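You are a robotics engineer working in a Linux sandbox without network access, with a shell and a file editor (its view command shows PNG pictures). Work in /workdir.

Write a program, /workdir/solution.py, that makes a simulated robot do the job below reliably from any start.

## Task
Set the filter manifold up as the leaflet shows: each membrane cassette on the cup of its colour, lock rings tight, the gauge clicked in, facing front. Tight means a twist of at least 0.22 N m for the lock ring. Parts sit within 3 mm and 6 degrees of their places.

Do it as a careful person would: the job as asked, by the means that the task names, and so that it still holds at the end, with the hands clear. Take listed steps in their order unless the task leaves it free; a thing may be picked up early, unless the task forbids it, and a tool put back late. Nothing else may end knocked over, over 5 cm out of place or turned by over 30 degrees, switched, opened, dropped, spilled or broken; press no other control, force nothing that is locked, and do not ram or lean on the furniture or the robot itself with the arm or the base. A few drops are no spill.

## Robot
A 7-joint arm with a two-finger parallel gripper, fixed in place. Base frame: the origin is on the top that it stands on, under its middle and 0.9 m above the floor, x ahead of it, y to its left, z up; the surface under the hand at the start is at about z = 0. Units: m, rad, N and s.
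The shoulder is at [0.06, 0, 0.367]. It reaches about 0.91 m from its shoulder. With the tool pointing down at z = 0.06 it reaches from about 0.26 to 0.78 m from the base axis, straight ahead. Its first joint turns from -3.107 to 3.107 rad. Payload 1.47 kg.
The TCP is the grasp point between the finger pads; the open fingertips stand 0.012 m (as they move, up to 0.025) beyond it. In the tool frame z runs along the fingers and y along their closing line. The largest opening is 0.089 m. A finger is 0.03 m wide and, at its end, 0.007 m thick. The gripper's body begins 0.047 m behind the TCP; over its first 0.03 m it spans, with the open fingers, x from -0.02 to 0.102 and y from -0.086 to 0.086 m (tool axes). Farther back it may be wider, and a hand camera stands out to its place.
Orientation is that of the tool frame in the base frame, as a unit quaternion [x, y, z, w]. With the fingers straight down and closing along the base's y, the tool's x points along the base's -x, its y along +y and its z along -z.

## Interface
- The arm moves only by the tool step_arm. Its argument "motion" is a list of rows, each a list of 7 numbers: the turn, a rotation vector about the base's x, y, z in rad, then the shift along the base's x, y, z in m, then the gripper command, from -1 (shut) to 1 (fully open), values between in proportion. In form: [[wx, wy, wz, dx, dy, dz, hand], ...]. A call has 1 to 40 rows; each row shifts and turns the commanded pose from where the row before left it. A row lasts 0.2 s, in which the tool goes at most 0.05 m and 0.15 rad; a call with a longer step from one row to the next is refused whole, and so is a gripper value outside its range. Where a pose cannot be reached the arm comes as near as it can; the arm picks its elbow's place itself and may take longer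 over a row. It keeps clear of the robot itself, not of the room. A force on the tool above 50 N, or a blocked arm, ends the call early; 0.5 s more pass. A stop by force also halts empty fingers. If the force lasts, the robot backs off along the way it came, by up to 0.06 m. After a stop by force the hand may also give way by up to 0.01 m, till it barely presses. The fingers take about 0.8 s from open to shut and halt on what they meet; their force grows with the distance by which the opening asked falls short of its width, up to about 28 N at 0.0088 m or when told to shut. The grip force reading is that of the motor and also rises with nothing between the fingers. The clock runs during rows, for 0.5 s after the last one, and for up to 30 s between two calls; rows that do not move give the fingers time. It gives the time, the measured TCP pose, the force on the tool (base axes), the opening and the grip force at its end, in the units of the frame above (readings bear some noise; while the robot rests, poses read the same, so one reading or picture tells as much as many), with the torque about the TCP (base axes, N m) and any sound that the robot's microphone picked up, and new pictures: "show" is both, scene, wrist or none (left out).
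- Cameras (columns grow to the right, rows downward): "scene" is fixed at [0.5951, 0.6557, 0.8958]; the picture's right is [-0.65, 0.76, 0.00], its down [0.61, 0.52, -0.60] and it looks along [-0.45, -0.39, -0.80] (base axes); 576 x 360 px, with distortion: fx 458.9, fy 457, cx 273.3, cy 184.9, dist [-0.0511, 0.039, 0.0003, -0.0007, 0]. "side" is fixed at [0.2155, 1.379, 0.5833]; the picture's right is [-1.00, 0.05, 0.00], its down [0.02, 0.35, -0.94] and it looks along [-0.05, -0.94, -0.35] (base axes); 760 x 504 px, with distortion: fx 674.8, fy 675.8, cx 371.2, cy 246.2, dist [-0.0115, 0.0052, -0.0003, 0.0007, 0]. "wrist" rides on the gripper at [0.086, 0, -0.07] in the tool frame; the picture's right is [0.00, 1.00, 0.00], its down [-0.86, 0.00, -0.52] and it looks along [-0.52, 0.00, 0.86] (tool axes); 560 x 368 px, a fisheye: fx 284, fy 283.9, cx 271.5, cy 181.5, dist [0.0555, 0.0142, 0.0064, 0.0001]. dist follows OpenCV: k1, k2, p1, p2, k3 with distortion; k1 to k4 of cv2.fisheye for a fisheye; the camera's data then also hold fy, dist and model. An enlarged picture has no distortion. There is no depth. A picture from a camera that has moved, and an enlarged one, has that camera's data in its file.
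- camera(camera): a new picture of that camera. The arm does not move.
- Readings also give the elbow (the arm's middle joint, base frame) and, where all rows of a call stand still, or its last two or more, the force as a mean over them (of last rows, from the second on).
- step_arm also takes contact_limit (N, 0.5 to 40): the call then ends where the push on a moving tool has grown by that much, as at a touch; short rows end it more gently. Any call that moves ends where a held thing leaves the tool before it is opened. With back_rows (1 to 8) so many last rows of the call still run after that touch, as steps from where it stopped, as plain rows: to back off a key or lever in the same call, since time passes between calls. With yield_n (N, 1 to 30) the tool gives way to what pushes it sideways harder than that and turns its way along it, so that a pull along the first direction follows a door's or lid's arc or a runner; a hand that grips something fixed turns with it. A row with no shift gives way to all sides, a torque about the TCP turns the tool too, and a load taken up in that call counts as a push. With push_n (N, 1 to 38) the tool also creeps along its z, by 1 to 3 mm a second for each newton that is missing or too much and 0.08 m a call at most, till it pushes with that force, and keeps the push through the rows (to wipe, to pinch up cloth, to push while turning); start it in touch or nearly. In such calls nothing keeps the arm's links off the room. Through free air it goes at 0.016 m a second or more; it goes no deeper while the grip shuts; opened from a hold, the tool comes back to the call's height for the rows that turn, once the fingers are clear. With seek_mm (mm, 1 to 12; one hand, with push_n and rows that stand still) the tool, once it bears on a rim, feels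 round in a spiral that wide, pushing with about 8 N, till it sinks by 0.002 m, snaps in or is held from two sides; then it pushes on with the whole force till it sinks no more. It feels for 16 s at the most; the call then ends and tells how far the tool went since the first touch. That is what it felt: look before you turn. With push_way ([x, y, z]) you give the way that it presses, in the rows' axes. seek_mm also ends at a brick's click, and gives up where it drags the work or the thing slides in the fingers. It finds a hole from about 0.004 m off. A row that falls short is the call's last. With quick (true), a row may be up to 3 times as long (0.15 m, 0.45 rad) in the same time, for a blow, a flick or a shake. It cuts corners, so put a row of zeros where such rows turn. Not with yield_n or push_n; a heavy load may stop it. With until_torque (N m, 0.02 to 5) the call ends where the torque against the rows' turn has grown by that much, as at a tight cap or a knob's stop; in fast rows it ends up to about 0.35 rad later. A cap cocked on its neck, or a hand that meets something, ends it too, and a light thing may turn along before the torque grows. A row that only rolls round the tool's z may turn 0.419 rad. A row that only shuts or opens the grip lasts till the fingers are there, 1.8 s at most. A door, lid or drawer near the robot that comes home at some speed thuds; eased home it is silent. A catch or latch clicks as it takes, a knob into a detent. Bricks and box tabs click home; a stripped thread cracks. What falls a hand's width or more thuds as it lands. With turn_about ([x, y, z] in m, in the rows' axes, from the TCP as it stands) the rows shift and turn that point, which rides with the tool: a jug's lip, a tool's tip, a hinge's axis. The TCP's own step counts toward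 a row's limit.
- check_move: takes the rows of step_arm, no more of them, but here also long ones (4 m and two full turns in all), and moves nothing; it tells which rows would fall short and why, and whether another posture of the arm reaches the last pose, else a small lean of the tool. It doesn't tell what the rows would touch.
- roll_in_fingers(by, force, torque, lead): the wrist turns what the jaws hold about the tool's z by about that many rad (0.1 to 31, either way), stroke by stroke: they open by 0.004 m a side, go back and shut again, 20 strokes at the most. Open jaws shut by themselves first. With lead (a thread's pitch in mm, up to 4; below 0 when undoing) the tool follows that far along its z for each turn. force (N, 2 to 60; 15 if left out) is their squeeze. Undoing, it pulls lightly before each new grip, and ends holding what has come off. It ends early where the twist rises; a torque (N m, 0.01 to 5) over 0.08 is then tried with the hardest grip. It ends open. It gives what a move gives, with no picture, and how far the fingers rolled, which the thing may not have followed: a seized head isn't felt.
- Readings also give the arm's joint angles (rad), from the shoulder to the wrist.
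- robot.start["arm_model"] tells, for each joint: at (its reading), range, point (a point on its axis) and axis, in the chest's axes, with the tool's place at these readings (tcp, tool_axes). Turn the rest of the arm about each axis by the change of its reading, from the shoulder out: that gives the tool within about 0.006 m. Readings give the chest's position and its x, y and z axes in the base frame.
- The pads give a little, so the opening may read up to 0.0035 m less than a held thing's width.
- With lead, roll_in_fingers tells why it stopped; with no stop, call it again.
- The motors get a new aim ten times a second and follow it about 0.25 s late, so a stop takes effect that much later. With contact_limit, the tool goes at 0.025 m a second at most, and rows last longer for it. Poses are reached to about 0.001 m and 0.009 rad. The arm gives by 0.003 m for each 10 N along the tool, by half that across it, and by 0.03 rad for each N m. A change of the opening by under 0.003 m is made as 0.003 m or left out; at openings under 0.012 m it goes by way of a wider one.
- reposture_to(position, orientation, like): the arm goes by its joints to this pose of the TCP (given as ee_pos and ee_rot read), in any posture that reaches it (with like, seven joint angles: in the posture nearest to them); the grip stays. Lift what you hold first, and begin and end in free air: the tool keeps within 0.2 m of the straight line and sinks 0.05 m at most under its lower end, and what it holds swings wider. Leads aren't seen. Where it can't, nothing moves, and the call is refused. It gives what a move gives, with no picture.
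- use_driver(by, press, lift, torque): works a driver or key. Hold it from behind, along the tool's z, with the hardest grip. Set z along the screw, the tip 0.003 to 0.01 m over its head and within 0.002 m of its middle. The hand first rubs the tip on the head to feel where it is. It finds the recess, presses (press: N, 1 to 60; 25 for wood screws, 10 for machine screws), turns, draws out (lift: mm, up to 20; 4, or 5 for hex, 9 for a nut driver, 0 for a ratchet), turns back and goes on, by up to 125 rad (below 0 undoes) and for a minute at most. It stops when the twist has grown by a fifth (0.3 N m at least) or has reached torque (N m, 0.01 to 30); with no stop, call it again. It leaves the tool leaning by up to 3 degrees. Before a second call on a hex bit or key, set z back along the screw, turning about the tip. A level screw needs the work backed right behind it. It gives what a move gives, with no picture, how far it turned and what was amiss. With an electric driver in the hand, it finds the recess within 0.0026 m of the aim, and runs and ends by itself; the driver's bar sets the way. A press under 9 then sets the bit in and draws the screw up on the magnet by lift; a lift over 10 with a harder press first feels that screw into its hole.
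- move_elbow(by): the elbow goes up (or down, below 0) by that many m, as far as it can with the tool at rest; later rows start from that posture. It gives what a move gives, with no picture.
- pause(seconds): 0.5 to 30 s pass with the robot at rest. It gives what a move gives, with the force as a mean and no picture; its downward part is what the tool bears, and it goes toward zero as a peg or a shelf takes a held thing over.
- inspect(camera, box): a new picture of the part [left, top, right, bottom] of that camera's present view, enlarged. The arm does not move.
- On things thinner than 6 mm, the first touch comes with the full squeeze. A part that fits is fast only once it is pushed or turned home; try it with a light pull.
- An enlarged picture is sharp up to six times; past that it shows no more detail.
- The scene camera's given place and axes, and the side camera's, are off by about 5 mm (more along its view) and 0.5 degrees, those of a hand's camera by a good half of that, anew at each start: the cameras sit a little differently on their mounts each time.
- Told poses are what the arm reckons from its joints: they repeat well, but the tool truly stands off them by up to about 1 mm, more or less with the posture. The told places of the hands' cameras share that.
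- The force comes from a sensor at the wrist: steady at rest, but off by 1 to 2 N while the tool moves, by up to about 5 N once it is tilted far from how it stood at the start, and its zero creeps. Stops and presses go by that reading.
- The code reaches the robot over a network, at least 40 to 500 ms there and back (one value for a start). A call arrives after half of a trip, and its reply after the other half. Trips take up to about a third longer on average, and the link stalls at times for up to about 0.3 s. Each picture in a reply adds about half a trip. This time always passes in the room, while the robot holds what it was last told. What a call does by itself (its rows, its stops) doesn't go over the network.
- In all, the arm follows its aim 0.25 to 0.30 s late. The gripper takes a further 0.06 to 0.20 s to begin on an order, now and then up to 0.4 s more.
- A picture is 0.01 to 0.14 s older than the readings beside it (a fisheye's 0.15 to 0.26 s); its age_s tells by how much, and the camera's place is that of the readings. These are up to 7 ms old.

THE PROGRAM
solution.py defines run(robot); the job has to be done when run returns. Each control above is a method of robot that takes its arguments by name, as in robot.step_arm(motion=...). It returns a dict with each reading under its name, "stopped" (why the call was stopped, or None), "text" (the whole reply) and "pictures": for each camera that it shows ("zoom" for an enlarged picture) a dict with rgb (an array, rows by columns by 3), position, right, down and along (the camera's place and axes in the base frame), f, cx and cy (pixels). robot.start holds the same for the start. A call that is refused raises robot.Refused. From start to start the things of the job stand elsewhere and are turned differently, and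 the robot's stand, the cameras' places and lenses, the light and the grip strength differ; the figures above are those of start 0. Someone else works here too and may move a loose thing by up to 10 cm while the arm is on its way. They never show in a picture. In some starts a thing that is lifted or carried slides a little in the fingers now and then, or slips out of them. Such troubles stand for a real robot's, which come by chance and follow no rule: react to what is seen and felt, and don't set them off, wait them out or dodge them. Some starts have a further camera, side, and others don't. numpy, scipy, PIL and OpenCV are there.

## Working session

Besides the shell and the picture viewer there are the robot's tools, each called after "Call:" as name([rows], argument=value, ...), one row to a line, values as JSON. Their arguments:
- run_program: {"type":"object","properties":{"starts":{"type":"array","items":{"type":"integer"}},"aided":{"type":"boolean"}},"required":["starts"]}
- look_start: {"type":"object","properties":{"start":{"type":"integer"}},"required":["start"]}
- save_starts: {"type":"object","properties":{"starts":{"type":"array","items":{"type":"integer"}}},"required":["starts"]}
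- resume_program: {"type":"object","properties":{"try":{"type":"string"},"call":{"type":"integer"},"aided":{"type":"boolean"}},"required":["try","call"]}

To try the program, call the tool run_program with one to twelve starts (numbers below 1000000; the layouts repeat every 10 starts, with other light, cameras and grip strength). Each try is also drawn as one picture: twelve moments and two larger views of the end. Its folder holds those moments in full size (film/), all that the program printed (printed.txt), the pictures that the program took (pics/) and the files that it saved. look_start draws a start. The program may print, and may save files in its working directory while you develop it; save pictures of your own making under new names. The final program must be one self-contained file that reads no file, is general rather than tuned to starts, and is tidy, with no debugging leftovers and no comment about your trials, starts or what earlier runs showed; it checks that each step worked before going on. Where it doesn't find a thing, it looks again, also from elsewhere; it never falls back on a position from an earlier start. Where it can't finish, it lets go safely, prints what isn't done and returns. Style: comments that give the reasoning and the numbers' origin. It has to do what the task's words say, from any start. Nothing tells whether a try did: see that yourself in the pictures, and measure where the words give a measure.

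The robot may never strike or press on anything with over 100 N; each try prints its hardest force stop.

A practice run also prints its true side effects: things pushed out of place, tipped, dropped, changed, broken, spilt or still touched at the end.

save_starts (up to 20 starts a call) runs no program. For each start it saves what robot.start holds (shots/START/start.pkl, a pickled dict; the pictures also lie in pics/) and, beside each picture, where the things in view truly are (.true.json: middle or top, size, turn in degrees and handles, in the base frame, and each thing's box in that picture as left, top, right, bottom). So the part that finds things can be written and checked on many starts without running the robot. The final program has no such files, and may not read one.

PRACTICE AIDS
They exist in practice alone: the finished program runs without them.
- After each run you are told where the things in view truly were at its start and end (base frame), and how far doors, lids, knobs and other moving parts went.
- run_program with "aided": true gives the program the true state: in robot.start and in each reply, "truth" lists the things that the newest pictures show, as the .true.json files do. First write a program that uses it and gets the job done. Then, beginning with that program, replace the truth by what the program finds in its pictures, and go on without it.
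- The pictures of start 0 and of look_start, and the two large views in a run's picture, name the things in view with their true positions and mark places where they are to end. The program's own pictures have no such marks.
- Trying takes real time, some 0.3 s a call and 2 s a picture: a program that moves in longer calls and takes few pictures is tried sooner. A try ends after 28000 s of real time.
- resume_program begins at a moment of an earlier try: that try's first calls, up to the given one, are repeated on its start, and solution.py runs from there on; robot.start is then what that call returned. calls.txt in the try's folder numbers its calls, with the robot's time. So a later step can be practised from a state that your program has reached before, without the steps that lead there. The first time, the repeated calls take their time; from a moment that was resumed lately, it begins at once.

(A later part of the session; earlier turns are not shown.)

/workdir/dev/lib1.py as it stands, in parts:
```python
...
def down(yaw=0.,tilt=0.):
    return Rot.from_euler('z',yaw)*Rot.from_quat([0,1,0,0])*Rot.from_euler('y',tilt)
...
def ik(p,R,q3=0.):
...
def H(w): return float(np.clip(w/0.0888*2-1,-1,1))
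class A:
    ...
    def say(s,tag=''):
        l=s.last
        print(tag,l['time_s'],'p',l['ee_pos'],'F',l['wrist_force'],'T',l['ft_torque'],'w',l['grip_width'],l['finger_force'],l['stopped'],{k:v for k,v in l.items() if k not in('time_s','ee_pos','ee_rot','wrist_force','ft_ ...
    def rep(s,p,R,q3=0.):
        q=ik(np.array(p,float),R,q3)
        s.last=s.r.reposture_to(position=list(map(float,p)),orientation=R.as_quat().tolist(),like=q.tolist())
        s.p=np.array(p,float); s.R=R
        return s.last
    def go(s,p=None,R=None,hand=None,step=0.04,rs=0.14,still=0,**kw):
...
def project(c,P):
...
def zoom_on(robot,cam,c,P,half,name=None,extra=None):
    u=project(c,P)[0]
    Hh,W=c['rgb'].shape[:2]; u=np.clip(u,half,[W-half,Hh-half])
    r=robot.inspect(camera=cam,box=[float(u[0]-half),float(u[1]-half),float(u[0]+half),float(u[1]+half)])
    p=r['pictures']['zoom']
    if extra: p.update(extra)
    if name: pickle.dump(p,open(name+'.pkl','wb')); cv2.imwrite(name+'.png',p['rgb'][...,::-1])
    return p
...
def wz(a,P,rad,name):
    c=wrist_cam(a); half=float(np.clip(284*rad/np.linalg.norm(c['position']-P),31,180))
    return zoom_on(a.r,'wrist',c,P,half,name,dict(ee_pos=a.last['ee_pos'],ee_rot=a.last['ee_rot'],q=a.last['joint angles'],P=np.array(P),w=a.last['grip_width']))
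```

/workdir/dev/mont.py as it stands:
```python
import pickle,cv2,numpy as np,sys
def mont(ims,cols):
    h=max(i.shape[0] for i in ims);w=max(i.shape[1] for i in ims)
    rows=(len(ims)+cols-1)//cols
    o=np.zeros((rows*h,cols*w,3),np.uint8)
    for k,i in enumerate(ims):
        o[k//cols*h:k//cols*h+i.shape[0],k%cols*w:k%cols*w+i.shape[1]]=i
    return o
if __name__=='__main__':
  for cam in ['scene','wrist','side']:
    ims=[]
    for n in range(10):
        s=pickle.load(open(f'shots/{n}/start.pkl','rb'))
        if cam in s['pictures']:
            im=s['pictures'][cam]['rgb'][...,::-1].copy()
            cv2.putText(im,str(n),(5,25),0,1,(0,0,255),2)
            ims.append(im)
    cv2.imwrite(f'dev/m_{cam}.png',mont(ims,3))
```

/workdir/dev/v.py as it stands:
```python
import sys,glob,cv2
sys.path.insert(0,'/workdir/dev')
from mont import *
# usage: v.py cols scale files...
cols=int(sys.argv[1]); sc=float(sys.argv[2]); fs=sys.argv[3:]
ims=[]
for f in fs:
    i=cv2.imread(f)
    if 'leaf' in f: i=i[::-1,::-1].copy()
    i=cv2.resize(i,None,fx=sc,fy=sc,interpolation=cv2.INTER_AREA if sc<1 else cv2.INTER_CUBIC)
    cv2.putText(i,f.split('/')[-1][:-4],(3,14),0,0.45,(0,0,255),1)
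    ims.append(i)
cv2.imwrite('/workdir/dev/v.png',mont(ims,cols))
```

View /workdir/dev/v.png

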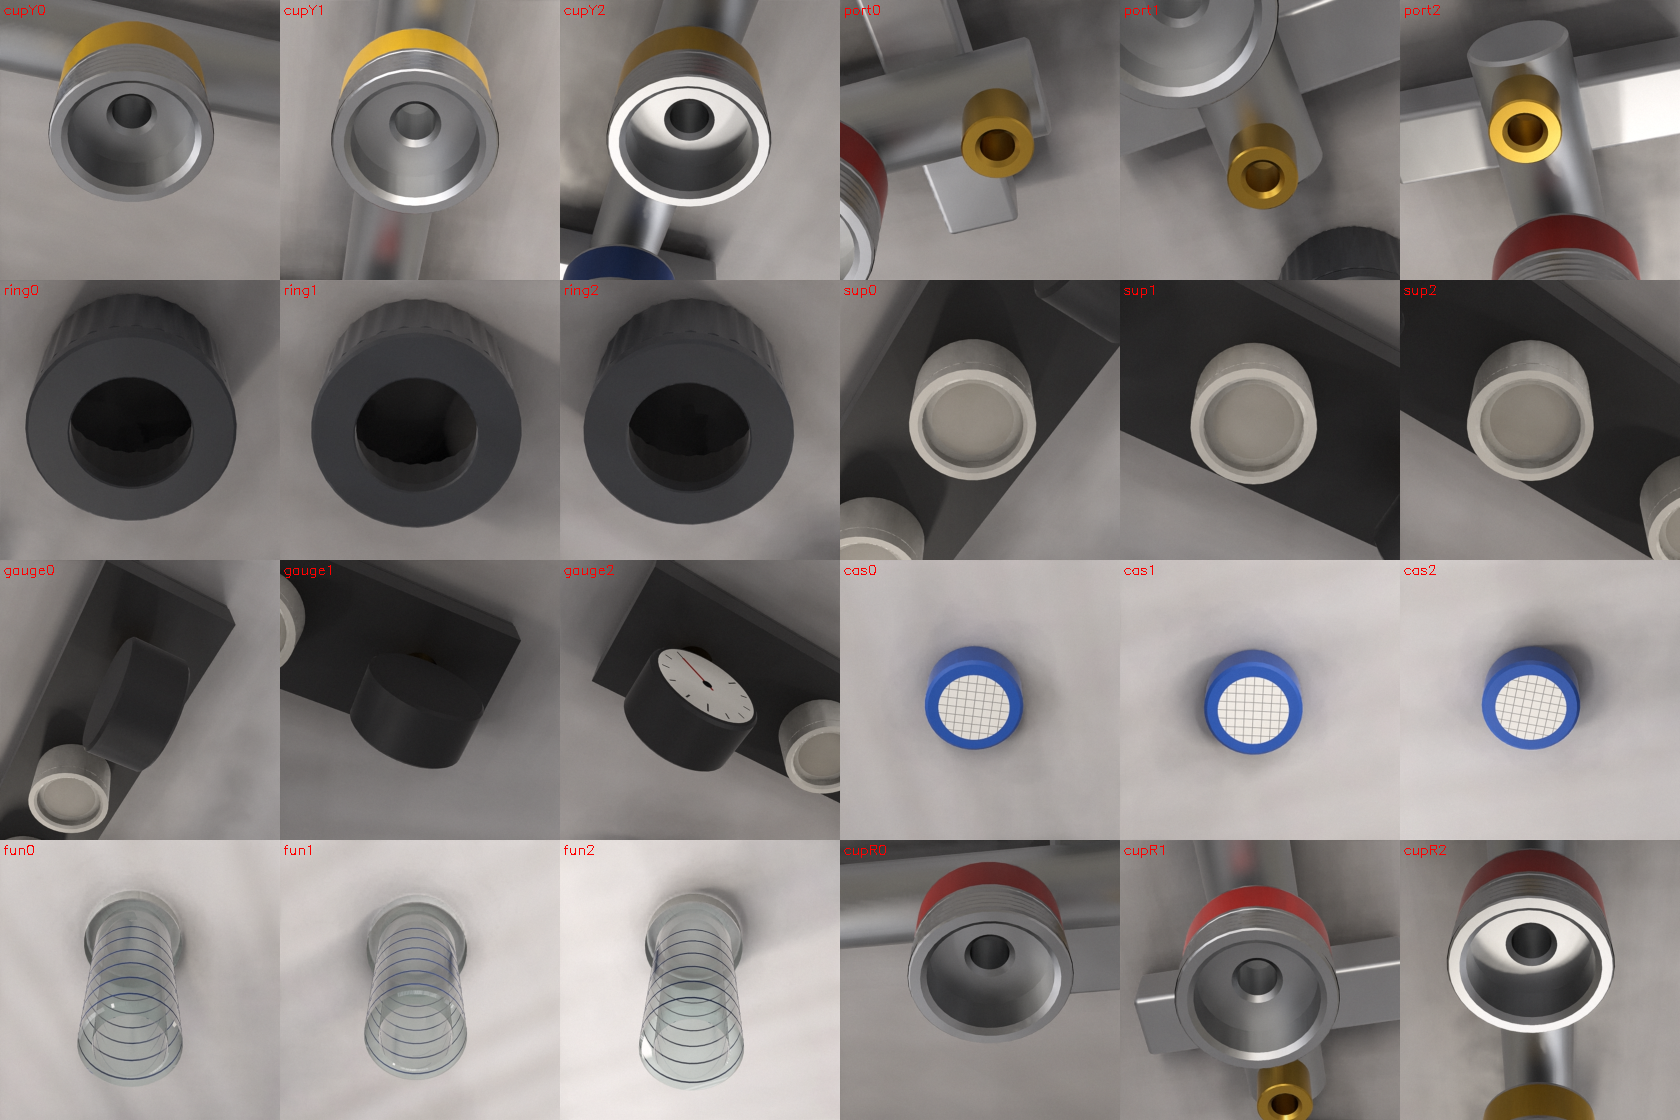

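```bash
cd /workdir; cat > dev/fit1.py <<'E'
import sys; sys.path.insert(0,'/workdir/dev')
from lib1 import *
from mont import mont
from scipy.optimize import least_squares
from scipy.ndimage import map_coordinates
def load(f):
    c=pickle.load(open(f,'rb')); c['g']=cv2.GaussianBlur(np.sqrt(c['rgb'].astype(np.float32)+8)*10,(0,0),1.2); return c
def corr(c,h):
    c=dict(c); M=np.c_[c['right'],c['down'],c['along']]
    c['position']=c['position']+M@h[:3]; M=M@Rot.from_rotvec(h[3:]).as_matrix()
    c['right'],c['down'],c['along']=M.T; return c
TH=np.linspace(0,2*np.pi,90,endpoint=False)
def circ(xy,r,z): return np.c_[xy[0]+r*np.cos(TH),xy[1]+r*np.sin(TH),np.full(len(TH),z)]
def normals(u):
    t=np.roll(u,-1,0)-np.roll(u,1,0); n=np.c_[t[:,1],-t[:,0]]; return n/np.linalg.norm(n,axis=1)[:,None]
def samp(g,u):
    return cv2.remap(g,u[...,0].astype(np.float32),u[...,1].astype(np.float32),cv2.INTER_LINEAR,borderMode=cv2.BORDER_REPLICATE)
def edges(c,P,k):
    u=project(c,P);n=normals(u);s=np.arange(-k-1,k+1.01,.5)
    v=samp(c['g'],u[:,None]+n[:,None]*s[None,:,None]); d=np.linalg.norm(v[:,4:]-v[:,:-4],axis=2); s=s[2:-2]
    j=d.argmax(1); return u+n*s[j][:,None],n,d.max(1)
def strength(c,P):
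    u=project(c,P);n=normals(u)
    v=samp(c['g'],np.stack([u-n,u+n],1)); return np.sqrt(np.linalg.norm(v[:,0]-v[:,1],axis=1)).mean()
def hit(c,u,v,z):
    d=c['along']+c['right']*(u-c['cx'])/c['f']+c['down']*(v-c['cy'])/c['f']; return c['position']+d*(z-c['position'][2])/d[2]
def find(c,xy,r,z,span=0.008):
    g=np.arange(-span,span,.0003); best=max((strength(c,circ(xy+[a,b],r,z)),a,b) for a in g for b in g); return xy+best[1:]
if __name__=='__main__':
    d='runs/007_start3/'
    T=dict(cas=(.0091,.011),sup=(.016,.04),ring=(.0152,.031),port=(.0088,.049),cupY=(.0047,.057))
    obs=[]
    for i,(n,(r,z)) in enumerate(T.items()):
        for k in range(3):
            c=load(f'{d}{n}{k}.pkl'); xy=find(c,c['P'][:2],r,z); 
            for _ in range(3):
                e,nn,w=edges(c,circ(xy,r,z),5)
            obs.append((i,c,e,nn,w)); print(n,k,xy)
    x0=np.r_[np.zeros(6),np.concatenate([[*obs[3*i][1]['P'][:2],r,z] for i,(r,z) in enumerate(T.values())])]
    def res(x):
        o=[]
        for i,c,e,nn,w in obs:
            p=x[6+4*i:10+4*i]; o.append(((project(corr(c,x[:6]),circ(p[:2],p[2],p[3]))-e)*nn).sum(1))
        return np.r_[np.concatenate(o),x[:3]/.003,x[3:6]/.005,(x[9]-.011)*1e5,(x[13]-.04)*1e5]
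    for it in range(4):
        s=least_squares(res,x0,loss='soft_l1',x_scale=1e-3); x0=s.x
        obs=[(i,c,*edges(corr(c,x0[:6]),circ(x0[6+4*i:8+4*i],*x0[8+4*i:10+4*i]),6)) for i,c,*_ in obs]
    print(x0[:6],np.median(abs(s.fun))); print(x0[6:].reshape(-1,4)*1000)
    np.save('dev/he3.npy',x0)
    print([round(np.median(abs(s.fun[90*i:90*i+90])),2) for i in range(15)])
E
time python3 dev/fit1.py
```

```text
cas 0 [0.1469 0.3609]
cas 1 [0.1493 0.3597]
cas 2 [0.1481 0.3636]
sup 0 [ 0.1432 -0.298 ]
sup 1 [ 0.1399 -0.2983]
sup 2 [ 0.1441 -0.3013]
ring 0 [ 0.2698 -0.3316]
ring 1 [ 0.2668 -0.3322]
ring 2 [ 0.2707 -0.3343]
port 0 [ 0.3274 -0.0596]
port 1 [ 0.3223 -0.0569]
port 2 [ 0.3256 -0.0566]
cupY 0 [0.3082 0.0811]
cupY 1 [0.3103 0.079 ]
cupY 2 [0.313  0.0847]
[ 0.0021 -0.0024  0.0003 -0.0061 -0.0015  0.0045] 0.7911794290172443
[[ 149.1078  361.6397    9.1162   10.9883]
 [ 141.8073 -300.0626   16.2172   40.0123]
 [ 268.6069 -333.4373   15.3466   30.4674]
 [ 323.935   -57.268     9.0947   47.4394]
 [ 311.2342   81.2421    4.8768   58.2396]]
[np.float64(0.01), np.float64(0.49), np.float64(0.42), np.float64(0.43), np.float64(0.95), np.float64(0.44), np.float64(2.23), np.float64(0.5), np.float64(0.49), np.float64(3.81), np.float64(2.17), np.float64(0.6), np.float64(3.82), np.float64(2.38), np.float64(3.58)]
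real	0m10.087s
user	0m10.768s
sys	0m0.990s
```

```bash
cd /workdir; cat > dev/fit2.py <<'E'
from fit1 import *
from scipy.ndimage import maximum_filter
x=np.load('dev/he3.npy'); h=x[:6]; d='runs/007_start3/'
X=x[6:].reshape(-1,4)
def st(c,P):
    u=project(c,P);n=normals(u)
    v=samp(c['g'],np.stack([u-n,u+n],1)); return np.sqrt(np.linalg.norm(v[:,0]-v[:,1],axis=1))
def rzmap(n,xy,rs,zs):
    cs=[corr(load(f'{d}{n}{k}.pkl'),h) for k in range(3)]
    return np.array([[np.mean([st(c,circ(xy,r,z)).mean() for c in cs]) for r in rs] for z in zs])
def bestxy(n,xy,r,z):
    cs=[corr(load(f'{d}{n}{k}.pkl'),h) for k in range(3)]
    g=np.arange(-.002,.002,.0001)
    return xy+max((sum(st(c,circ(xy+[a,b],r,z)).mean() for c in cs),a,b) for a in g for b in g)[1:]
ims=[]
for n,xy,r1,z0,z1 in (('cas',X[0,:2],.015,0,.014),('sup',X[1,:2],.018,.018,.043),('ring',X[2,:2],.028,0,.034),('port',X[3,:2],.011,.03,.052),('cupY',X[4,:2],.024,.04,.078),('fun',np.array([.2677,.4523]),.02,0,.078)):
    rs=np.arange(.003,r1,.00015);zs=np.arange(z0,z1,.0003)
    if n=='cupY': xy=bestxy(n,xy,.0182,.075)
    if n=='fun': xy=bestxy(n,xy,.0141,.064)
    m=rzmap(n,xy,rs,zs)
    pk=np.argwhere((m==maximum_filter(m,(9,5)))); pk=sorted(pk,key=lambda p:-m[tuple(p)])[:14 if n in('fun','cupY') else 6]
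    print(n,xy,[(round(rs[j]*1e3,1).item(),round(zs[i]*1e3,1).item(),round(float(m[i,j]),2)) for i,j in pk])
for n in('cupR','cupB'):
    c=load(f'{d}{n}0.pkl'); xy=find(corr(c,h),c['P'][:2],.0182,.075); print(n,bestxy(n,xy,.0182,.075))
E
time python3 dev/fit2.py;  d=runs/007_start3; python3 dev/v.py 3 0.7 $d/side_{cupY,port,ring,sup,fun}.png $d/scene_fun.png
```

```text
cas [0.1491 0.3616] [(9.1, 10.8, 6.65), (12.6, 9.9, 4.36), (12.0, 11.4, 3.48), (7.3, 6.3, 2.99), (12.6, 0.3, 2.76), (10.2, 13.8, 2.57)]
sup [ 0.1418 -0.3001] [(16.2, 40.2, 5.73), (12.9, 39.0, 3.85), (16.2, 21.3, 3.43), (14.8, 42.6, 2.69), (14.5, 36.0, 2.42), (16.3, 36.0, 2.33)]
ring [ 0.2686 -0.3334] [(26.2, 30.0, 4.11), (15.3, 30.3, 3.45), (26.1, 0.3, 1.79), (14.1, 33.3, 1.74), (21.3, 1.5, 1.68), (22.0, 0.0, 1.66)]
port [ 0.3239 -0.0573] [(5.8, 47.4, 3.16), (9.1, 47.4, 3.07), (4.9, 45.6, 2.83), (7.3, 50.7, 2.12), (3.9, 43.5, 2.09), (8.1, 43.8, 2.04)]
cupY [0.3114 0.0809] [(7.0, 62.8, 5.39), (18.1, 74.8, 4.75), (5.7, 61.0, 4.51), (16.6, 73.3, 4.2), (20.8, 74.8, 4.02), (21.4, 47.8, 2.78), (3.4, 56.8, 2.78), (19.9, 72.4, 2.55), (19.0, 77.5, 2.45), (21.3, 61.0, 2.44), (7.8, 57.1, 2.35), (18.9, 70.0, 2.23), (22.2, 64.6, 2.22), (3.0, 48.7, 2.19)]
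fun [0.2691 0.4518] [(14.5, 72.3, 3.04), (14.5, 64.5, 2.74), (14.5, 55.8, 2.66), (13.5, 70.5, 2.54), (18.9, 4.2, 2.52), (14.5, 45.9, 2.52), (18.4, 5.1, 2.48), (14.5, 36.9, 2.48), (14.2, 28.8, 2.45), (12.0, 67.8, 2.44), (12.1, 59.1, 2.4), (13.5, 25.2, 2.36), (12.3, 50.4, 2.34), (12.6, 32.4, 2.33)]
cupR [ 0.319  -0.0089]
cupB [0.3036 0.1712]
real	0m42.343s
user	0m42.343s
sys	0m0.160s
```

View /workdir/dev/v.png

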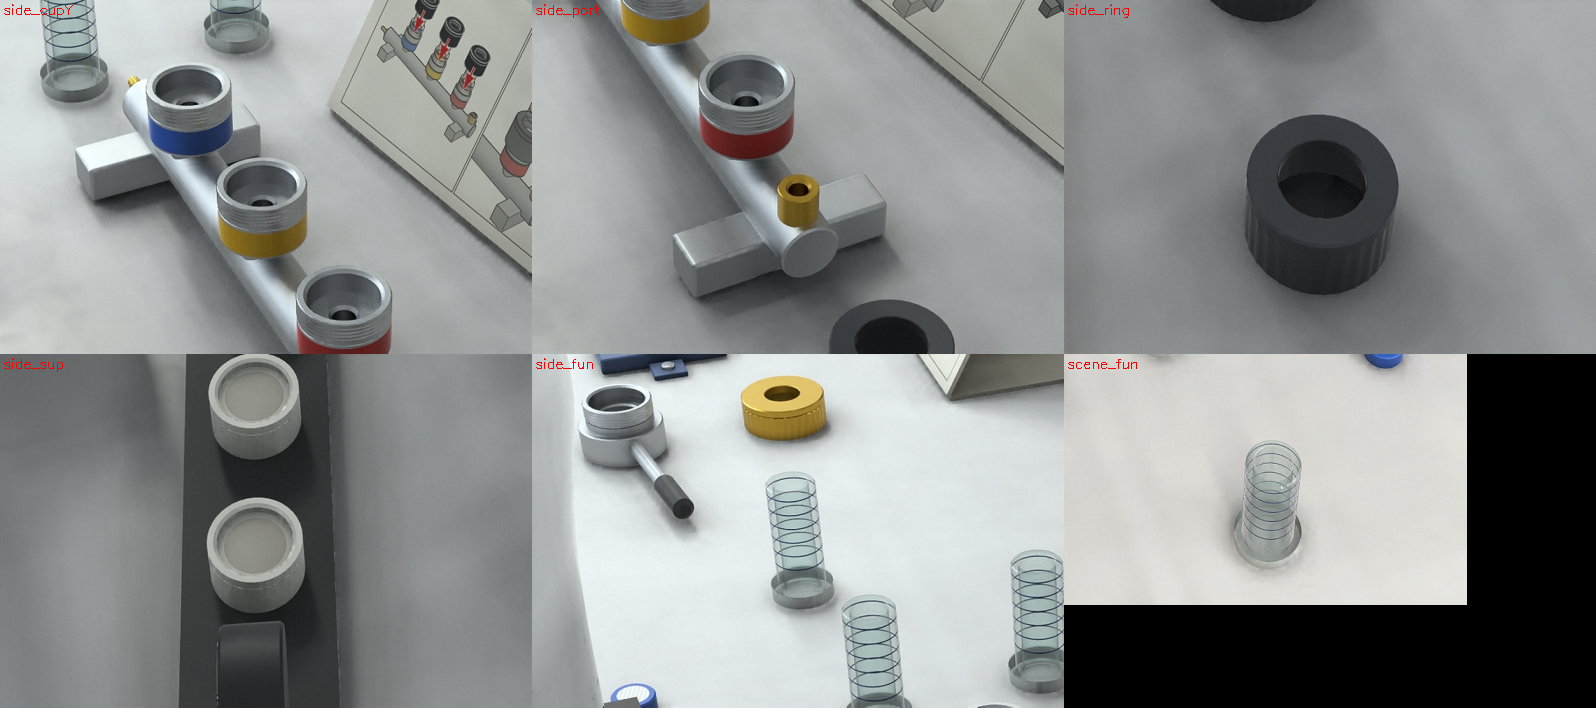

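```bash
cd /workdir
cat dev/lib1.py > solution.py; cat >> solution.py <<'E'
def tip(w): 
    dy=.035465-(.0889-w)/2; return .012+np.sqrt(.055**2-dy**2)-.04204
def run(robot):
    a=A(robot); S=robot.start['pictures']['side']
    a.go(a.p+[-0.08,0,0.05])
    a.rep([0.3,0.0,0.35],down(np.pi))
    cup=np.array([.3114,.0809])
    def side(n,z=0.1): zoom_on(robot,'side',S,[*cup,z],60,n)
    def az(P): return np.arctan2(P[1],P[0]-.06)
    def pick(P,z,w,yaw,n):
        a.rep([*P,0.2],down(yaw)); a.go([*P,z+.03],hand=H(w+.016)); a.go([*P,z],step=.01,still=1); a.say('at')
        a.go(hand=-1); a.say('grip')
        a.go([*P,z+.03],step=.01); a.go([*P,0.2]); a.say('lift')
        wz(a,a.pos+[0,0,-.02],.04,n+'_held')
    def put(z0,z1,w,n,yaw=np.pi+0.3):
        a.rep([*cup,0.2],down(yaw)); a.go([*cup,z0],still=2); a.say('above'); wz(a,a.pos+[0,0,-.03],.04,n+'_above'); side(n+'_s0')
        a.go([*cup,z1],step=.002,contact_limit=4); a.say('touch'); 
        a.go(still=3); a.say('rest')
        wz(a,a.pos+[0,0,-.03],.04,n+'_in')
        a.go(hand=H(w+.012)); a.say('open'); a.go(a.p+[0,0,.05]); wz(a,[*cup,.085],.04,n+'_after');a.go([*cup,.22]); side(n+'_s1')
    P=[.1418,-.3001]; pick(P,.04-.0065+tip(.032),.032,np.radians(-106+90+180),'sup')
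    put(.075+.034+.004+.018,.09,.032,'sup')
    P=[.1491,.3616]; pick(P,.0055+tip(.025),.025,az(P)+np.pi,'cas')
    put(.0825+.005+tip(.025)+.0055,.095,.025,'cas')
    P=[.2691,.4518]; pick(P,.045+tip(.029),.029,az(P)+np.pi,'fun')
    put(.0885+.005+.045+tip(.029),.14,.029,'fun')
E
```

```text
(no output)
```

Call:
run_program(starts=[3], aided=true)

```text
start 3: the program ran to its end; ended at 82 s after 59 calls; force stops 0; side effects: none; picture: runs/008_start3/film.png
truly, at the start (base frame, m): filter manifold middle [0.309, 0.091, 0.038], turned -85.0 degrees; filter support middle [0.175, -0.184, 0.023], turned -106.0 degrees; blue membrane cassette middle [0.148, 0.362, 0.006], turned -110.0 degrees; filter funnel middle [0.273, 0.3, 0.038], turned -94.0 degrees; filter support middle [0.158, -0.241, 0.023], turned -106.0 degrees; yellow membrane cassette middle [0.051, 0.405, 0.006], turned -100.0 degrees; filter funnel middle [0.373, 0.315, 0.038], turned -105.0 degrees; filter support middle [0.141, -0.299, 0.023], turned -106.0 degrees; red membrane cassette middle [0.171, 0.256, 0.006], turned -65.0 degrees; filter funnel middle [0.267, 0.452, 0.038], turned -69.0 degrees; lock ring middle [0.333, -0.139, 0.016], turned -94.0 degrees; lock ring middle [0.294, -0.222, 0.016], turned -102.0 degrees; lock ring middle [0.267, -0.332, 0.016], turned -61.0 degrees; vacuum gauge middle [0.124, -0.356, 0.04], turned -106.0 degrees; filter manifold leaflet middle [0.541, 0.046, 0.133], turned -76.0 degrees; stem holder middle [0.149, -0.27, 0.01], turned -106.0 degrees
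truly, at the end (base frame, m): filter manifold middle [0.309, 0.091, 0.038], turned -85.0 degrees; filter support middle [0.175, -0.184, 0.023], turned -106.0 degrees; blue membrane cassette middle [0.312, 0.081, 0.069], turned -174.0 degrees; filter funnel middle [0.273, 0.3, 0.038], turned -94.0 degrees; filter support middle [0.158, -0.241, 0.023], turned -106.0 degrees; yellow membrane cassette middle [0.051, 0.405, 0.006], turned -100.0 degrees; filter funnel middle [0.373, 0.315, 0.038], turned -105.0 degrees; filter support middle [0.145, -0.304, 0.03], turned -120.0 degrees; red membrane cassette middle [0.171, 0.256, 0.006], turned -65.0 degrees; filter funnel middle [0.312, 0.081, 0.113], turned -118.0 degrees; lock ring middle [0.333, -0.139, 0.016], turned -94.0 degrees; lock ring middle [0.294, -0.222, 0.016], turned -102.0 degrees; lock ring middle [0.267, -0.332, 0.016], turned -61.0 degrees; vacuum gauge middle [0.124, -0.356, 0.04], turned -106.0 degrees; filter manifold leaflet middle [0.541, 0.046, 0.133], turned -76.0 degrees; stem holder middle [0.149, -0.27, 0.01], turned -106.0 degrees
.3115, 0.0806, 0.0979] F [-0.8, -0.1, 0.1] T [0.01, -0.03, 0.0] w 0.0 21.7 None {'mean force': [-0.82, 0.02, 0.48]}
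open 28.7 p [0.3119, 0.0806, 0.0976] F [-0.6, 0.0, 0.1] T [0.0, -0.08, -0.01] w 0.0437 0.1 None {'mean force': [-1.08, -0.1, 1.01]}
at 38.8 p [0.1489, 0.3613, 0.0308] F [0.0, 0.5, 0.1] T [-0.07, 0.0, 0.0] w 0.0409 0.0 None {}
grip 40.1 p [0.1489, 0.3612, 0.0308] F [0.1, 0.1, 0.1] T [-0.02, 0.01, 0.0] w 0.0248 27.9 None {'mean force': [0.03, 0.3, 0.21]}
lift 43.1 p [0.1495, 0.3613, 0.2001] F [0.0, 0.5, -0.2] T [-0.08, 0.01, -0.01] w 0.0248 27.7 None {}
above 47.3 p [0.311, 0.0807, 0.118] F [-0.3, 0.4, 0.3] T [-0.07, -0.05, 0.01] w 0.0248 27.8 None {'mean force': [0.23, 0.5, -0.2]}
touch 51.0 p [0.3114, 0.0807, 0.1007] F [-0.5, 0.0, 0.7] T [-0.02, -0.05, 0.0] w 0.0248 27.6 stopped in row 12: the force on the tool changed by as much as was asked; the commanded pose now lies on the row's line, as far along as the tool got {'stopped in row 12': "the force on the tool changed by as much as was asked; the commanded pose now lies on the row's line, as far along as the tool got"}
rest 52.6 p [0.3114, 0.0807, 0.1007] F [-0.7, 0.1, 0.3] T [-0.03, -0.07, 0.0] w 0.0248 27.5 None {'mean force': [-0.54, 0.06, 0.46]}
open 54.3 p [0.3114, 0.0807, 0.1007] F [-0.4, 0.1, -0.1] T [-0.01, -0.06, 0.01] w 0.0363 0.1 None {'mean force': [-0.45, 0.13, 0.13]}
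at 63.9 p [0.2689, 0.4515, 0.0699] F [-0.3, 0.4, 0.3] T [-0.07, -0.05, 0.0] w 0.0443 0.1 None {}
grip 65.5 p [0.2689, 0.4515, 0.0701] F [-0.1, 0.5, 0.5] T [-0.05, 0.0, 0.01] w 0.0279 27.8 None {'mean force': [-0.15, 0.45, 0.36]}
lift 68.4 p [0.2693, 0.4514, 0.2005] F [-0.4, 0.2, -0.9] T [-0.03, -0.06, 0.0] w 0.0279 27.7 None {}
above 72.1 p [0.3109, 0.0805, 0.1637] F [0.2, 0.2, -0.6] T [-0.04, 0.03, 0.01] w 0.0279 27.6 None {'mean force': [0.6, 0.46, -1.1]}
touch 76.0 p [0.3117, 0.0808, 0.1451] F [-0.5, 0.2, 0.1] T [-0.03, -0.04, 0.01] w 0.0279 27.9 stopped in row 12: the force on the tool changed by as much as was asked; the commanded pose now lies on the row's line, as far along as the tool got {'stopped in row 12': "the force on the tool changed by as much as was asked; the commanded pose now lies on the row's line, as far along as the tool got"}
rest 77.6 p [0.3118, 0.0808, 0.1451] F [-0.4, 0.1, 0.2] T [-0.05, -0.04, 0.01] w 0.0279 27.7 None {'mean force': [-0.51, 0.2, -0.08]}
open 79.3 p [0.3118, 0.0808, 0.1451] F [-0.5, 0.2, -0.4] T [-0.04, -0.08, 0.01] w 0.0412 0.0 None {'mean force': [-0.36, 0.33, -0.27]}
```

```bash
cd /workdir; d=runs/008_start3; head -6 $d/printed.txt | cut -c1-330; python3 dev/v.py 5 0.55 $d/{sup,cas,fun}_{held,above,in,after,s1}.png; tail -30 $d/calls.txt | head -3
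```

```text
at 10.3 p [0.1413, -0.2998, 0.0577] F [-0.1, 0.2, 0.2] T [-0.04, -0.02, 0.0] w 0.0484 0.1 None {}
grip 12.3 p [0.1415, -0.3, 0.058] F [0.0, 0.3, 0.2] T [-0.06, 0.0, 0.0] w 0.0319 28.2 None {'mean force': [-0.13, 0.37, 0.16]}
lift 15.3 p [0.1419, -0.3005, 0.2005] F [-0.2, 1.0, -0.1] T [-0.14, -0.02, 0.0] w 0.0 21.8 stopped in row 3: the held thing left the tool; the commanded pose is now the measured one {'stopped in row 3': 'the held thing left the tool; the commanded pose is now the measured one'}
above 20.0 p [0.311, 0.0804, 0.1308] F [0.3, 0.6, 0.3] T [-0.08, 0.04, 0.0] w 0.0 21.6 None {'mean force': [0.56, 0.42, -0.29]}
touch 25.2 p [0.3115, 0.0806, 0.0979] F [-0.6, 0.1, 0.6] T [-0.03, -0.02, 0.0] w 0.0 21.3 stopped in row 19: the force on the tool changed by as much as was asked; the commanded pose now lies on the row's line, as far along as the tool got {'stopped in row 19': "the force on the tool changed by as much as was asked; the commande
rest 26.8 p [0.3115, 0.0806, 0.0979] F [-0.8, -0.1, 0.1] T [0.01, -0.03, 0.0] w 0.0 21.7 None {'mean force': [-0.82, 0.02, 0.48]}
30 47.3 s step_arm
31 47.5 s inspect
32 47.9 s inspect
```

View /workdir/dev/v.png

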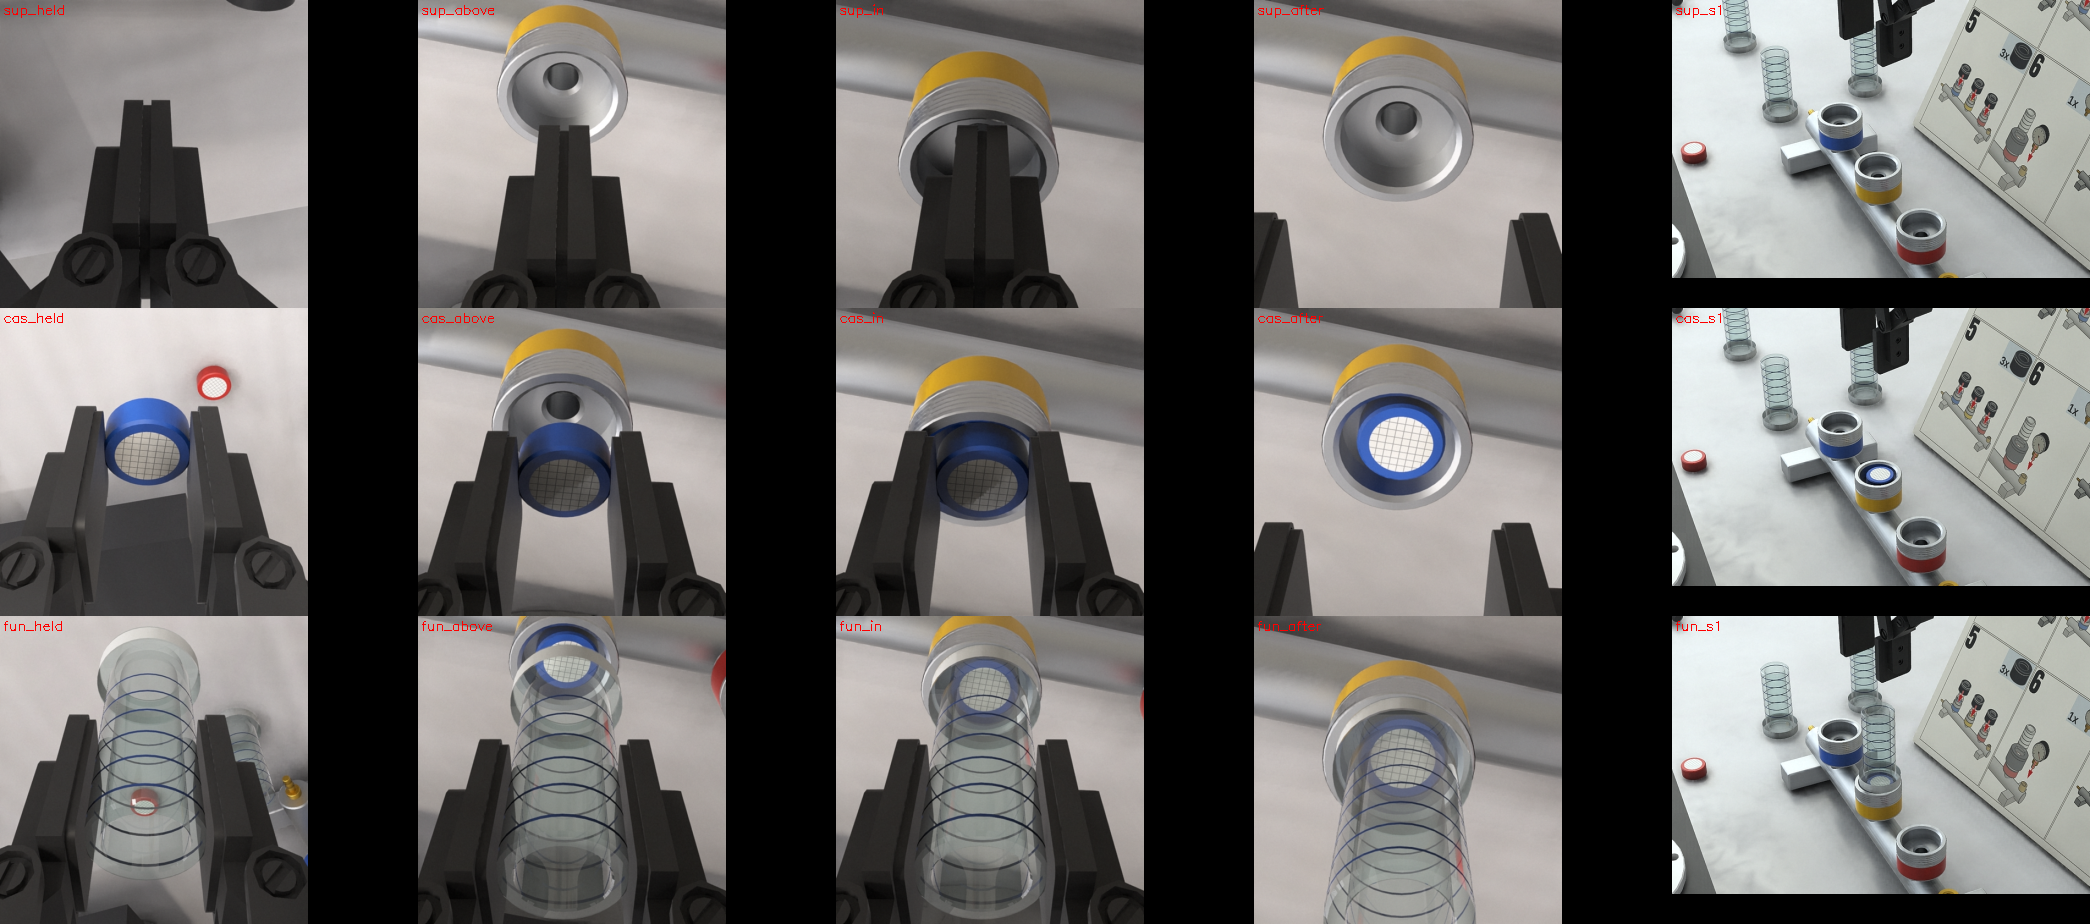

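```bash
cd /workdir; d=runs/008_start3; head -12 $d/calls.txt; ls $d/film; python3 - <<'E'
s=open('dev/lib1.py').read()
s=s.replace("""l['stopped'],{k:v for k,v in l.items() if k not in(""","""(l['stopped'] or '')[:70],{k:v for k,v in l.items() if not k.startswith('stopped') and k not in(""")
s+='''def tip(w): 
    dy=.035465-(.0889-w)/2; return .012+np.sqrt(.055**2-dy**2)-.04204
def az(P): return np.arctan2(P[1],P[0]-.06)
'''
open('dev/lib1.py','w').write(s)
E
cat dev/lib1.py > solution.py; cat >> solution.py <<'E'
def run(robot):
    a=A(robot); S=robot.start['pictures']['side']
    a.go(a.p+[-0.08,0,0.05])
    a.rep([0.3,0.0,0.35],down(np.pi))
    def side(n,P): zoom_on(robot,'side',S,P,50,n)
    for k,(P,dep) in enumerate((([.1418,-.3001],.0065),([.1585,-.2420],.0065),([.1752,-.1845],.012))):
        z=.04-dep+tip(.032)
        a.rep([*P,0.2],down(np.radians(164))); a.go([*P,z+.03],hand=H(.048)); a.go([*P,z],step=.01,still=1)
        a.go(hand=-1); a.say('grip')
        for j,h in enumerate((.01,.03,.06,.1,.15)):
            a.go([*P,z+h],step=.01); a.say('lift'); wz(a,a.pos+[0,0,-.02],.04,f's{k}{j}')
            if a.last['grip_width']<.02: break
        side(f's{k}x',[*P,.05])
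        if a.last['grip_width']>.02:
            a.go([*P,z+.02]); a.go([*P,z-.002],step=.002,contact_limit=4); a.say('back')
        a.go(hand=H(.048)); a.go([*P,.2])
E
```

```text
1 1.3 s step_arm
2 4.6 s reposture_to
3 7.0 s reposture_to
4 8.6 s step_arm
5 10.3 s step_arm
6 12.3 s step_arm
7 13.9 s step_arm
8 15.3 s step_arm
9 15.5 s inspect
10 18.4 s reposture_to
11 20.0 s step_arm
12 20.2 s inspect
00_0s.png
01_7s.png
02_18s.png
03_25s.png
04_30s.png
05_37s.png
06_51s.png
07_57s.png
08_62s.png
09_68s.png
10_82s.png
11_82s.png
```

Call:
run_program(starts=[3])

```text
start 3: the program crashed; ended at 54 s after 41 calls; force stops 0; side effects: none; picture: runs/009_start3/film.png
truly, at the start (base frame, m): filter manifold middle [0.309, 0.091, 0.038], turned -85.0 degrees; filter support middle [0.175, -0.184, 0.023], turned -106.0 degrees; blue membrane cassette middle [0.148, 0.362, 0.006], turned -110.0 degrees; filter funnel middle [0.273, 0.3, 0.038], turned -94.0 degrees; filter support middle [0.158, -0.241, 0.023], turned -106.0 degrees; yellow membrane cassette middle [0.051, 0.405, 0.006], turned -100.0 degrees; filter funnel middle [0.373, 0.315, 0.038], turned -105.0 degrees; filter support middle [0.141, -0.299, 0.023], turned -106.0 degrees; red membrane cassette middle [0.171, 0.256, 0.006], turned -65.0 degrees; filter funnel middle [0.267, 0.452, 0.038], turned -69.0 degrees; lock ring middle [0.333, -0.139, 0.016], turned -94.0 degrees; lock ring middle [0.294, -0.222, 0.016], turned -102.0 degrees; lock ring middle [0.267, -0.332, 0.016], turned -61.0 degrees; vacuum gauge middle [0.124, -0.356, 0.04], turned -106.0 degrees; filter manifold leaflet middle [0.541, 0.046, 0.133], turned -76.0 degrees; stem holder middle [0.149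, -0.27, 0.01], turned -106.0 degrees
truly, at the end (base frame, m): filter manifold middle [0.309, 0.091, 0.038], turned -85.0 degrees; filter support middle [0.175, -0.184, 0.023], turned -106.0 degrees; blue membrane cassette middle [0.148, 0.362, 0.006], turned -110.0 degrees; filter funnel middle [0.273, 0.3, 0.038], turned -94.0 degrees; filter support middle [0.158, -0.242, 0.023], turned -106.0 degrees; yellow membrane cassette middle [0.051, 0.405, 0.006], turned -100.0 degrees; filter funnel middle [0.373, 0.315, 0.038], turned -105.0 degrees; filter support middle [0.141, -0.299, 0.023], turned -114.0 degrees; red membrane cassette middle [0.171, 0.256, 0.006], turned -65.0 degrees; filter funnel middle [0.267, 0.452, 0.038], turned -69.0 degrees; lock ring middle [0.333, -0.139, 0.016], turned -94.0 degrees; lock ring middle [0.294, -0.222, 0.016], turned -102.0 degrees; lock ring middle [0.267, -0.332, 0.016], turned -61.0 degrees; vacuum gauge middle [0.124, -0.357, 0.04], turned -106.0 degrees; stem holder middle [0.149, -0.27, 0.01], turned -106.0 degrees
grip 12.3 p [0.142, -0.2998, 0.0581] F [0.2, 0.1, 0.4] T [0.01, 0.02, -0.01] w 0.0319 28.2  {'mean force': [0.08, 0.1, 0.3]}
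lift 13.5 p [0.142, -0.3, 0.068] F [-0.8, 0.4, -0.6] T [-0.06, -0.12, 0.0] w 0.0319 27.6  {}
lift 15.2 p [0.1412, -0.3003, 0.0888] F [-0.4, -0.1, -0.4] T [0.01, -0.07, -0.01] w 0.0319 28.3  {}
lift 16.9 p [0.1417, -0.2999, 0.1183] F [0.0, 0.2, -0.3] T [-0.03, -0.01, 0.0] w 0.0319 28.3  {}
lift 19.0 p [0.1416, -0.2998, 0.1584] F [0.0, 0.0, -0.9] T [0.0, 0.0, -0.01] w 0.0316 27.4  {}
lift 21.2 p [0.1418, -0.2999, 0.2085] F [-0.1, 0.2, -0.7] T [-0.03, -0.01, -0.01] w 0.0316 28.0  {}
back 26.6 p [0.1414, -0.3001, 0.058] F [0.2, 0.0, 0.4] T [-0.01, 0.04, 0.0] w 0.0316 27.7 stopped in row 11: the force on the tool changed by as much as was ask {}
grip 35.9 p [0.1584, -0.2418, 0.0581] F [0.0, 0.2, 0.9] T [-0.06, -0.01, 0.0] w 0.0319 27.6  {'mean force': [-0.1, 0.28, 0.7]}
lift 37.1 p [0.1582, -0.2417, 0.0679] F [-0.2, 0.5, -0.5] T [-0.08, -0.04, 0.0] w 0.0319 27.6  {}
lift 38.9 p [0.1582, -0.2413, 0.0884] F [0.1, 0.2, -0.5] T [-0.03, 0.02, 0.0] w 0.0319 27.9  {}
lift 40.6 p [0.1578, -0.2419, 0.1183] F [-0.6, 0.3, -0.4] T [-0.05, -0.09, 0.0] w 0.0319 27.6  {}
lift 42.7 p [0.1582, -0.2416, 0.1579] F [0.0, -0.1, -0.1] T [0.01, 0.01, 0.0] w 0.0319 28.2  {}
lift 44.8 p [0.1588, -0.2415, 0.2089] F [-0.2, 0.3, -0.2] T [-0.05, -0.03, 0.0] w 0.0319 27.4  {}
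back 50.4 p [0.1586, -0.2421, 0.058] F [-0.1, 0.6, 0.1] T [-0.08, -0.01, 0.0] w 0.0319 27.8 stopped in row 11: the force on the tool changed by as much as was ask {}
Traceback (most recent call last):
  File "solution.py", line 89, in run
    a.rep([*P,0.2],down(np.radians(164))); a.go([*P,z+.03],hand=H(.048)); a.go([*P,z],step=.01,still=1)
    ~~~~~^^^^^^^^^^^^^^^^^^^^^^^^^^^^^^^^
  File "solution.py", line 37, in rep
    s.last=s.r.reposture_to(position=list(map(float,p)),orientation=R.as_quat().tolist(),like=q.tolist())
           ~~~~~~~~~~~~~~~~^^^^^^^^^^^^^^^^^^^^^^^^^^^^^^^^^^^^^^^^^^^^^^^^^^^^^^^^^^^^^^^^^^^^^^^^^^^^^^
Refused: it found no way there; nothing moved
```

```bash
cd /workdir; d=runs/009_start3; python3 dev/v.py 4 0.6 $d/s0{1,2,3,4}.png; python3 - <<'E'
import sys; sys.path.insert(0,'dev')
from lib1 import *
for p in ([.1752,-.1845,.2],[.1585,-.242,.2],[.1752,-.1845,.06]):
    print(ik(np.array(p),down(np.radians(164))))
E
```

```text
[-1.0126 -0.7768  0.      3.0624 -0.      0.856  -0.7334]
[-1.1842 -0.5341  0.      2.9303  0.      0.7454 -0.905 ]
[-1.0126  0.1038  0.      3.0917 -0.     -0.0539 -0.7334]
```

View /workdir/dev/v.png

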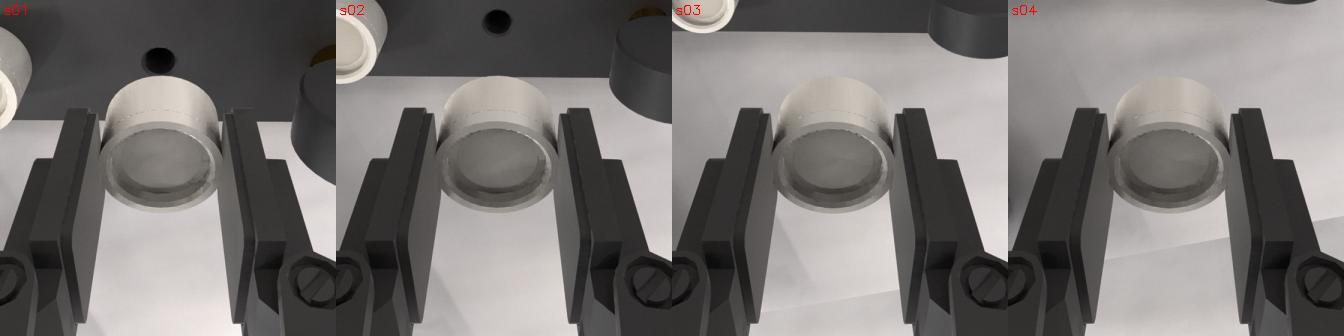

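```bash
cd /workdir; cat dev/lib1.py > solution.py; cat >> solution.py <<'E'
def run(robot):
    a=A(robot); S=robot.start['pictures']['side']
    a.go(a.p+[-0.08,0,0.05])
    a.rep([0.3,0.0,0.35],down(np.pi))
    cup=np.array([.3114,.0809])
    def side(n,z=0.1): zoom_on(robot,'side',S,[*cup,z],50,n)
    def truth(n): print('   ',[(t['name'],t['centre'],t['tilt'],t['foot_top_z']) for t in a.last['truth'] if np.hypot(*(np.array(t['centre'][:2])-cup))<.008])
    def pick(P,z,w,yaw,n,top=.2):
        a.rep([*P,0.2],down(yaw)); a.go([*P,z+.03],hand=H(w+.016)); a.go([*P,z],step=.01,still=1)
        a.go(hand=-1); a.say('grip')
        a.go([*P,z+.03],step=.01); a.go([*P,top]); a.say('lift')
    def put(z0,z1,w,n,yaw=np.pi+0.3):
        a.rep([*cup,0.2],down(yaw)); a.go([*cup,z0],still=2); a.say('above'); wz(a,a.pos+[0,0,-.03],.04,n+'_above')
        a.go([*cup,z1],step=.002,contact_limit=6); a.say('touch'); 
        a.go(hand=H(w+.012)); a.go(a.p+[0,0,.05]); wz(a,[*cup,.085],.04,n+'_after');a.go([*cup,.22]); side(n+'_s1'); a.go(show='both'); truth(n)
    P=[.1418,-.3001]; pick(P,.04-.012+tip(.032),.032,np.radians(-106+90+180),'sup')
    put(.075+.026+tip(.032),.09,.032,'sup')
    P=[.1491,.3616]; pick(P,.003+tip(.025),.025,az(P)+np.pi,'cas')
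    put(.0825+.005+tip(.025)+.003,.095,.025,'cas')
    P=[.2691,.4518]; pick(P,.045+tip(.029),.029,az(P)+np.pi,'fun')
    put(.0885+.005+.045+tip(.029),.14,.029,'fun')
    P=[.2686,-.3334]; pick(P,.031-.008+tip(.052),.052,az(P)+np.pi,'ring',.23)
    a.rep([*cup,0.23],down(np.pi+0.3)); a.go([*cup,.165+.023+tip(.052)],still=2); wz(a,a.pos+[0,0,-.03],.04,'ring_above'); side('ring_s0',.15)
    a.go([*cup,.105],step=.004,contact_limit=4); a.say('touch'); wz(a,a.pos+[0,0,-.03],.04,'ring_in'); side('ring_s1',.13)
    a.go(show='both'); truth('r')
E
```

```text
(no output)
```

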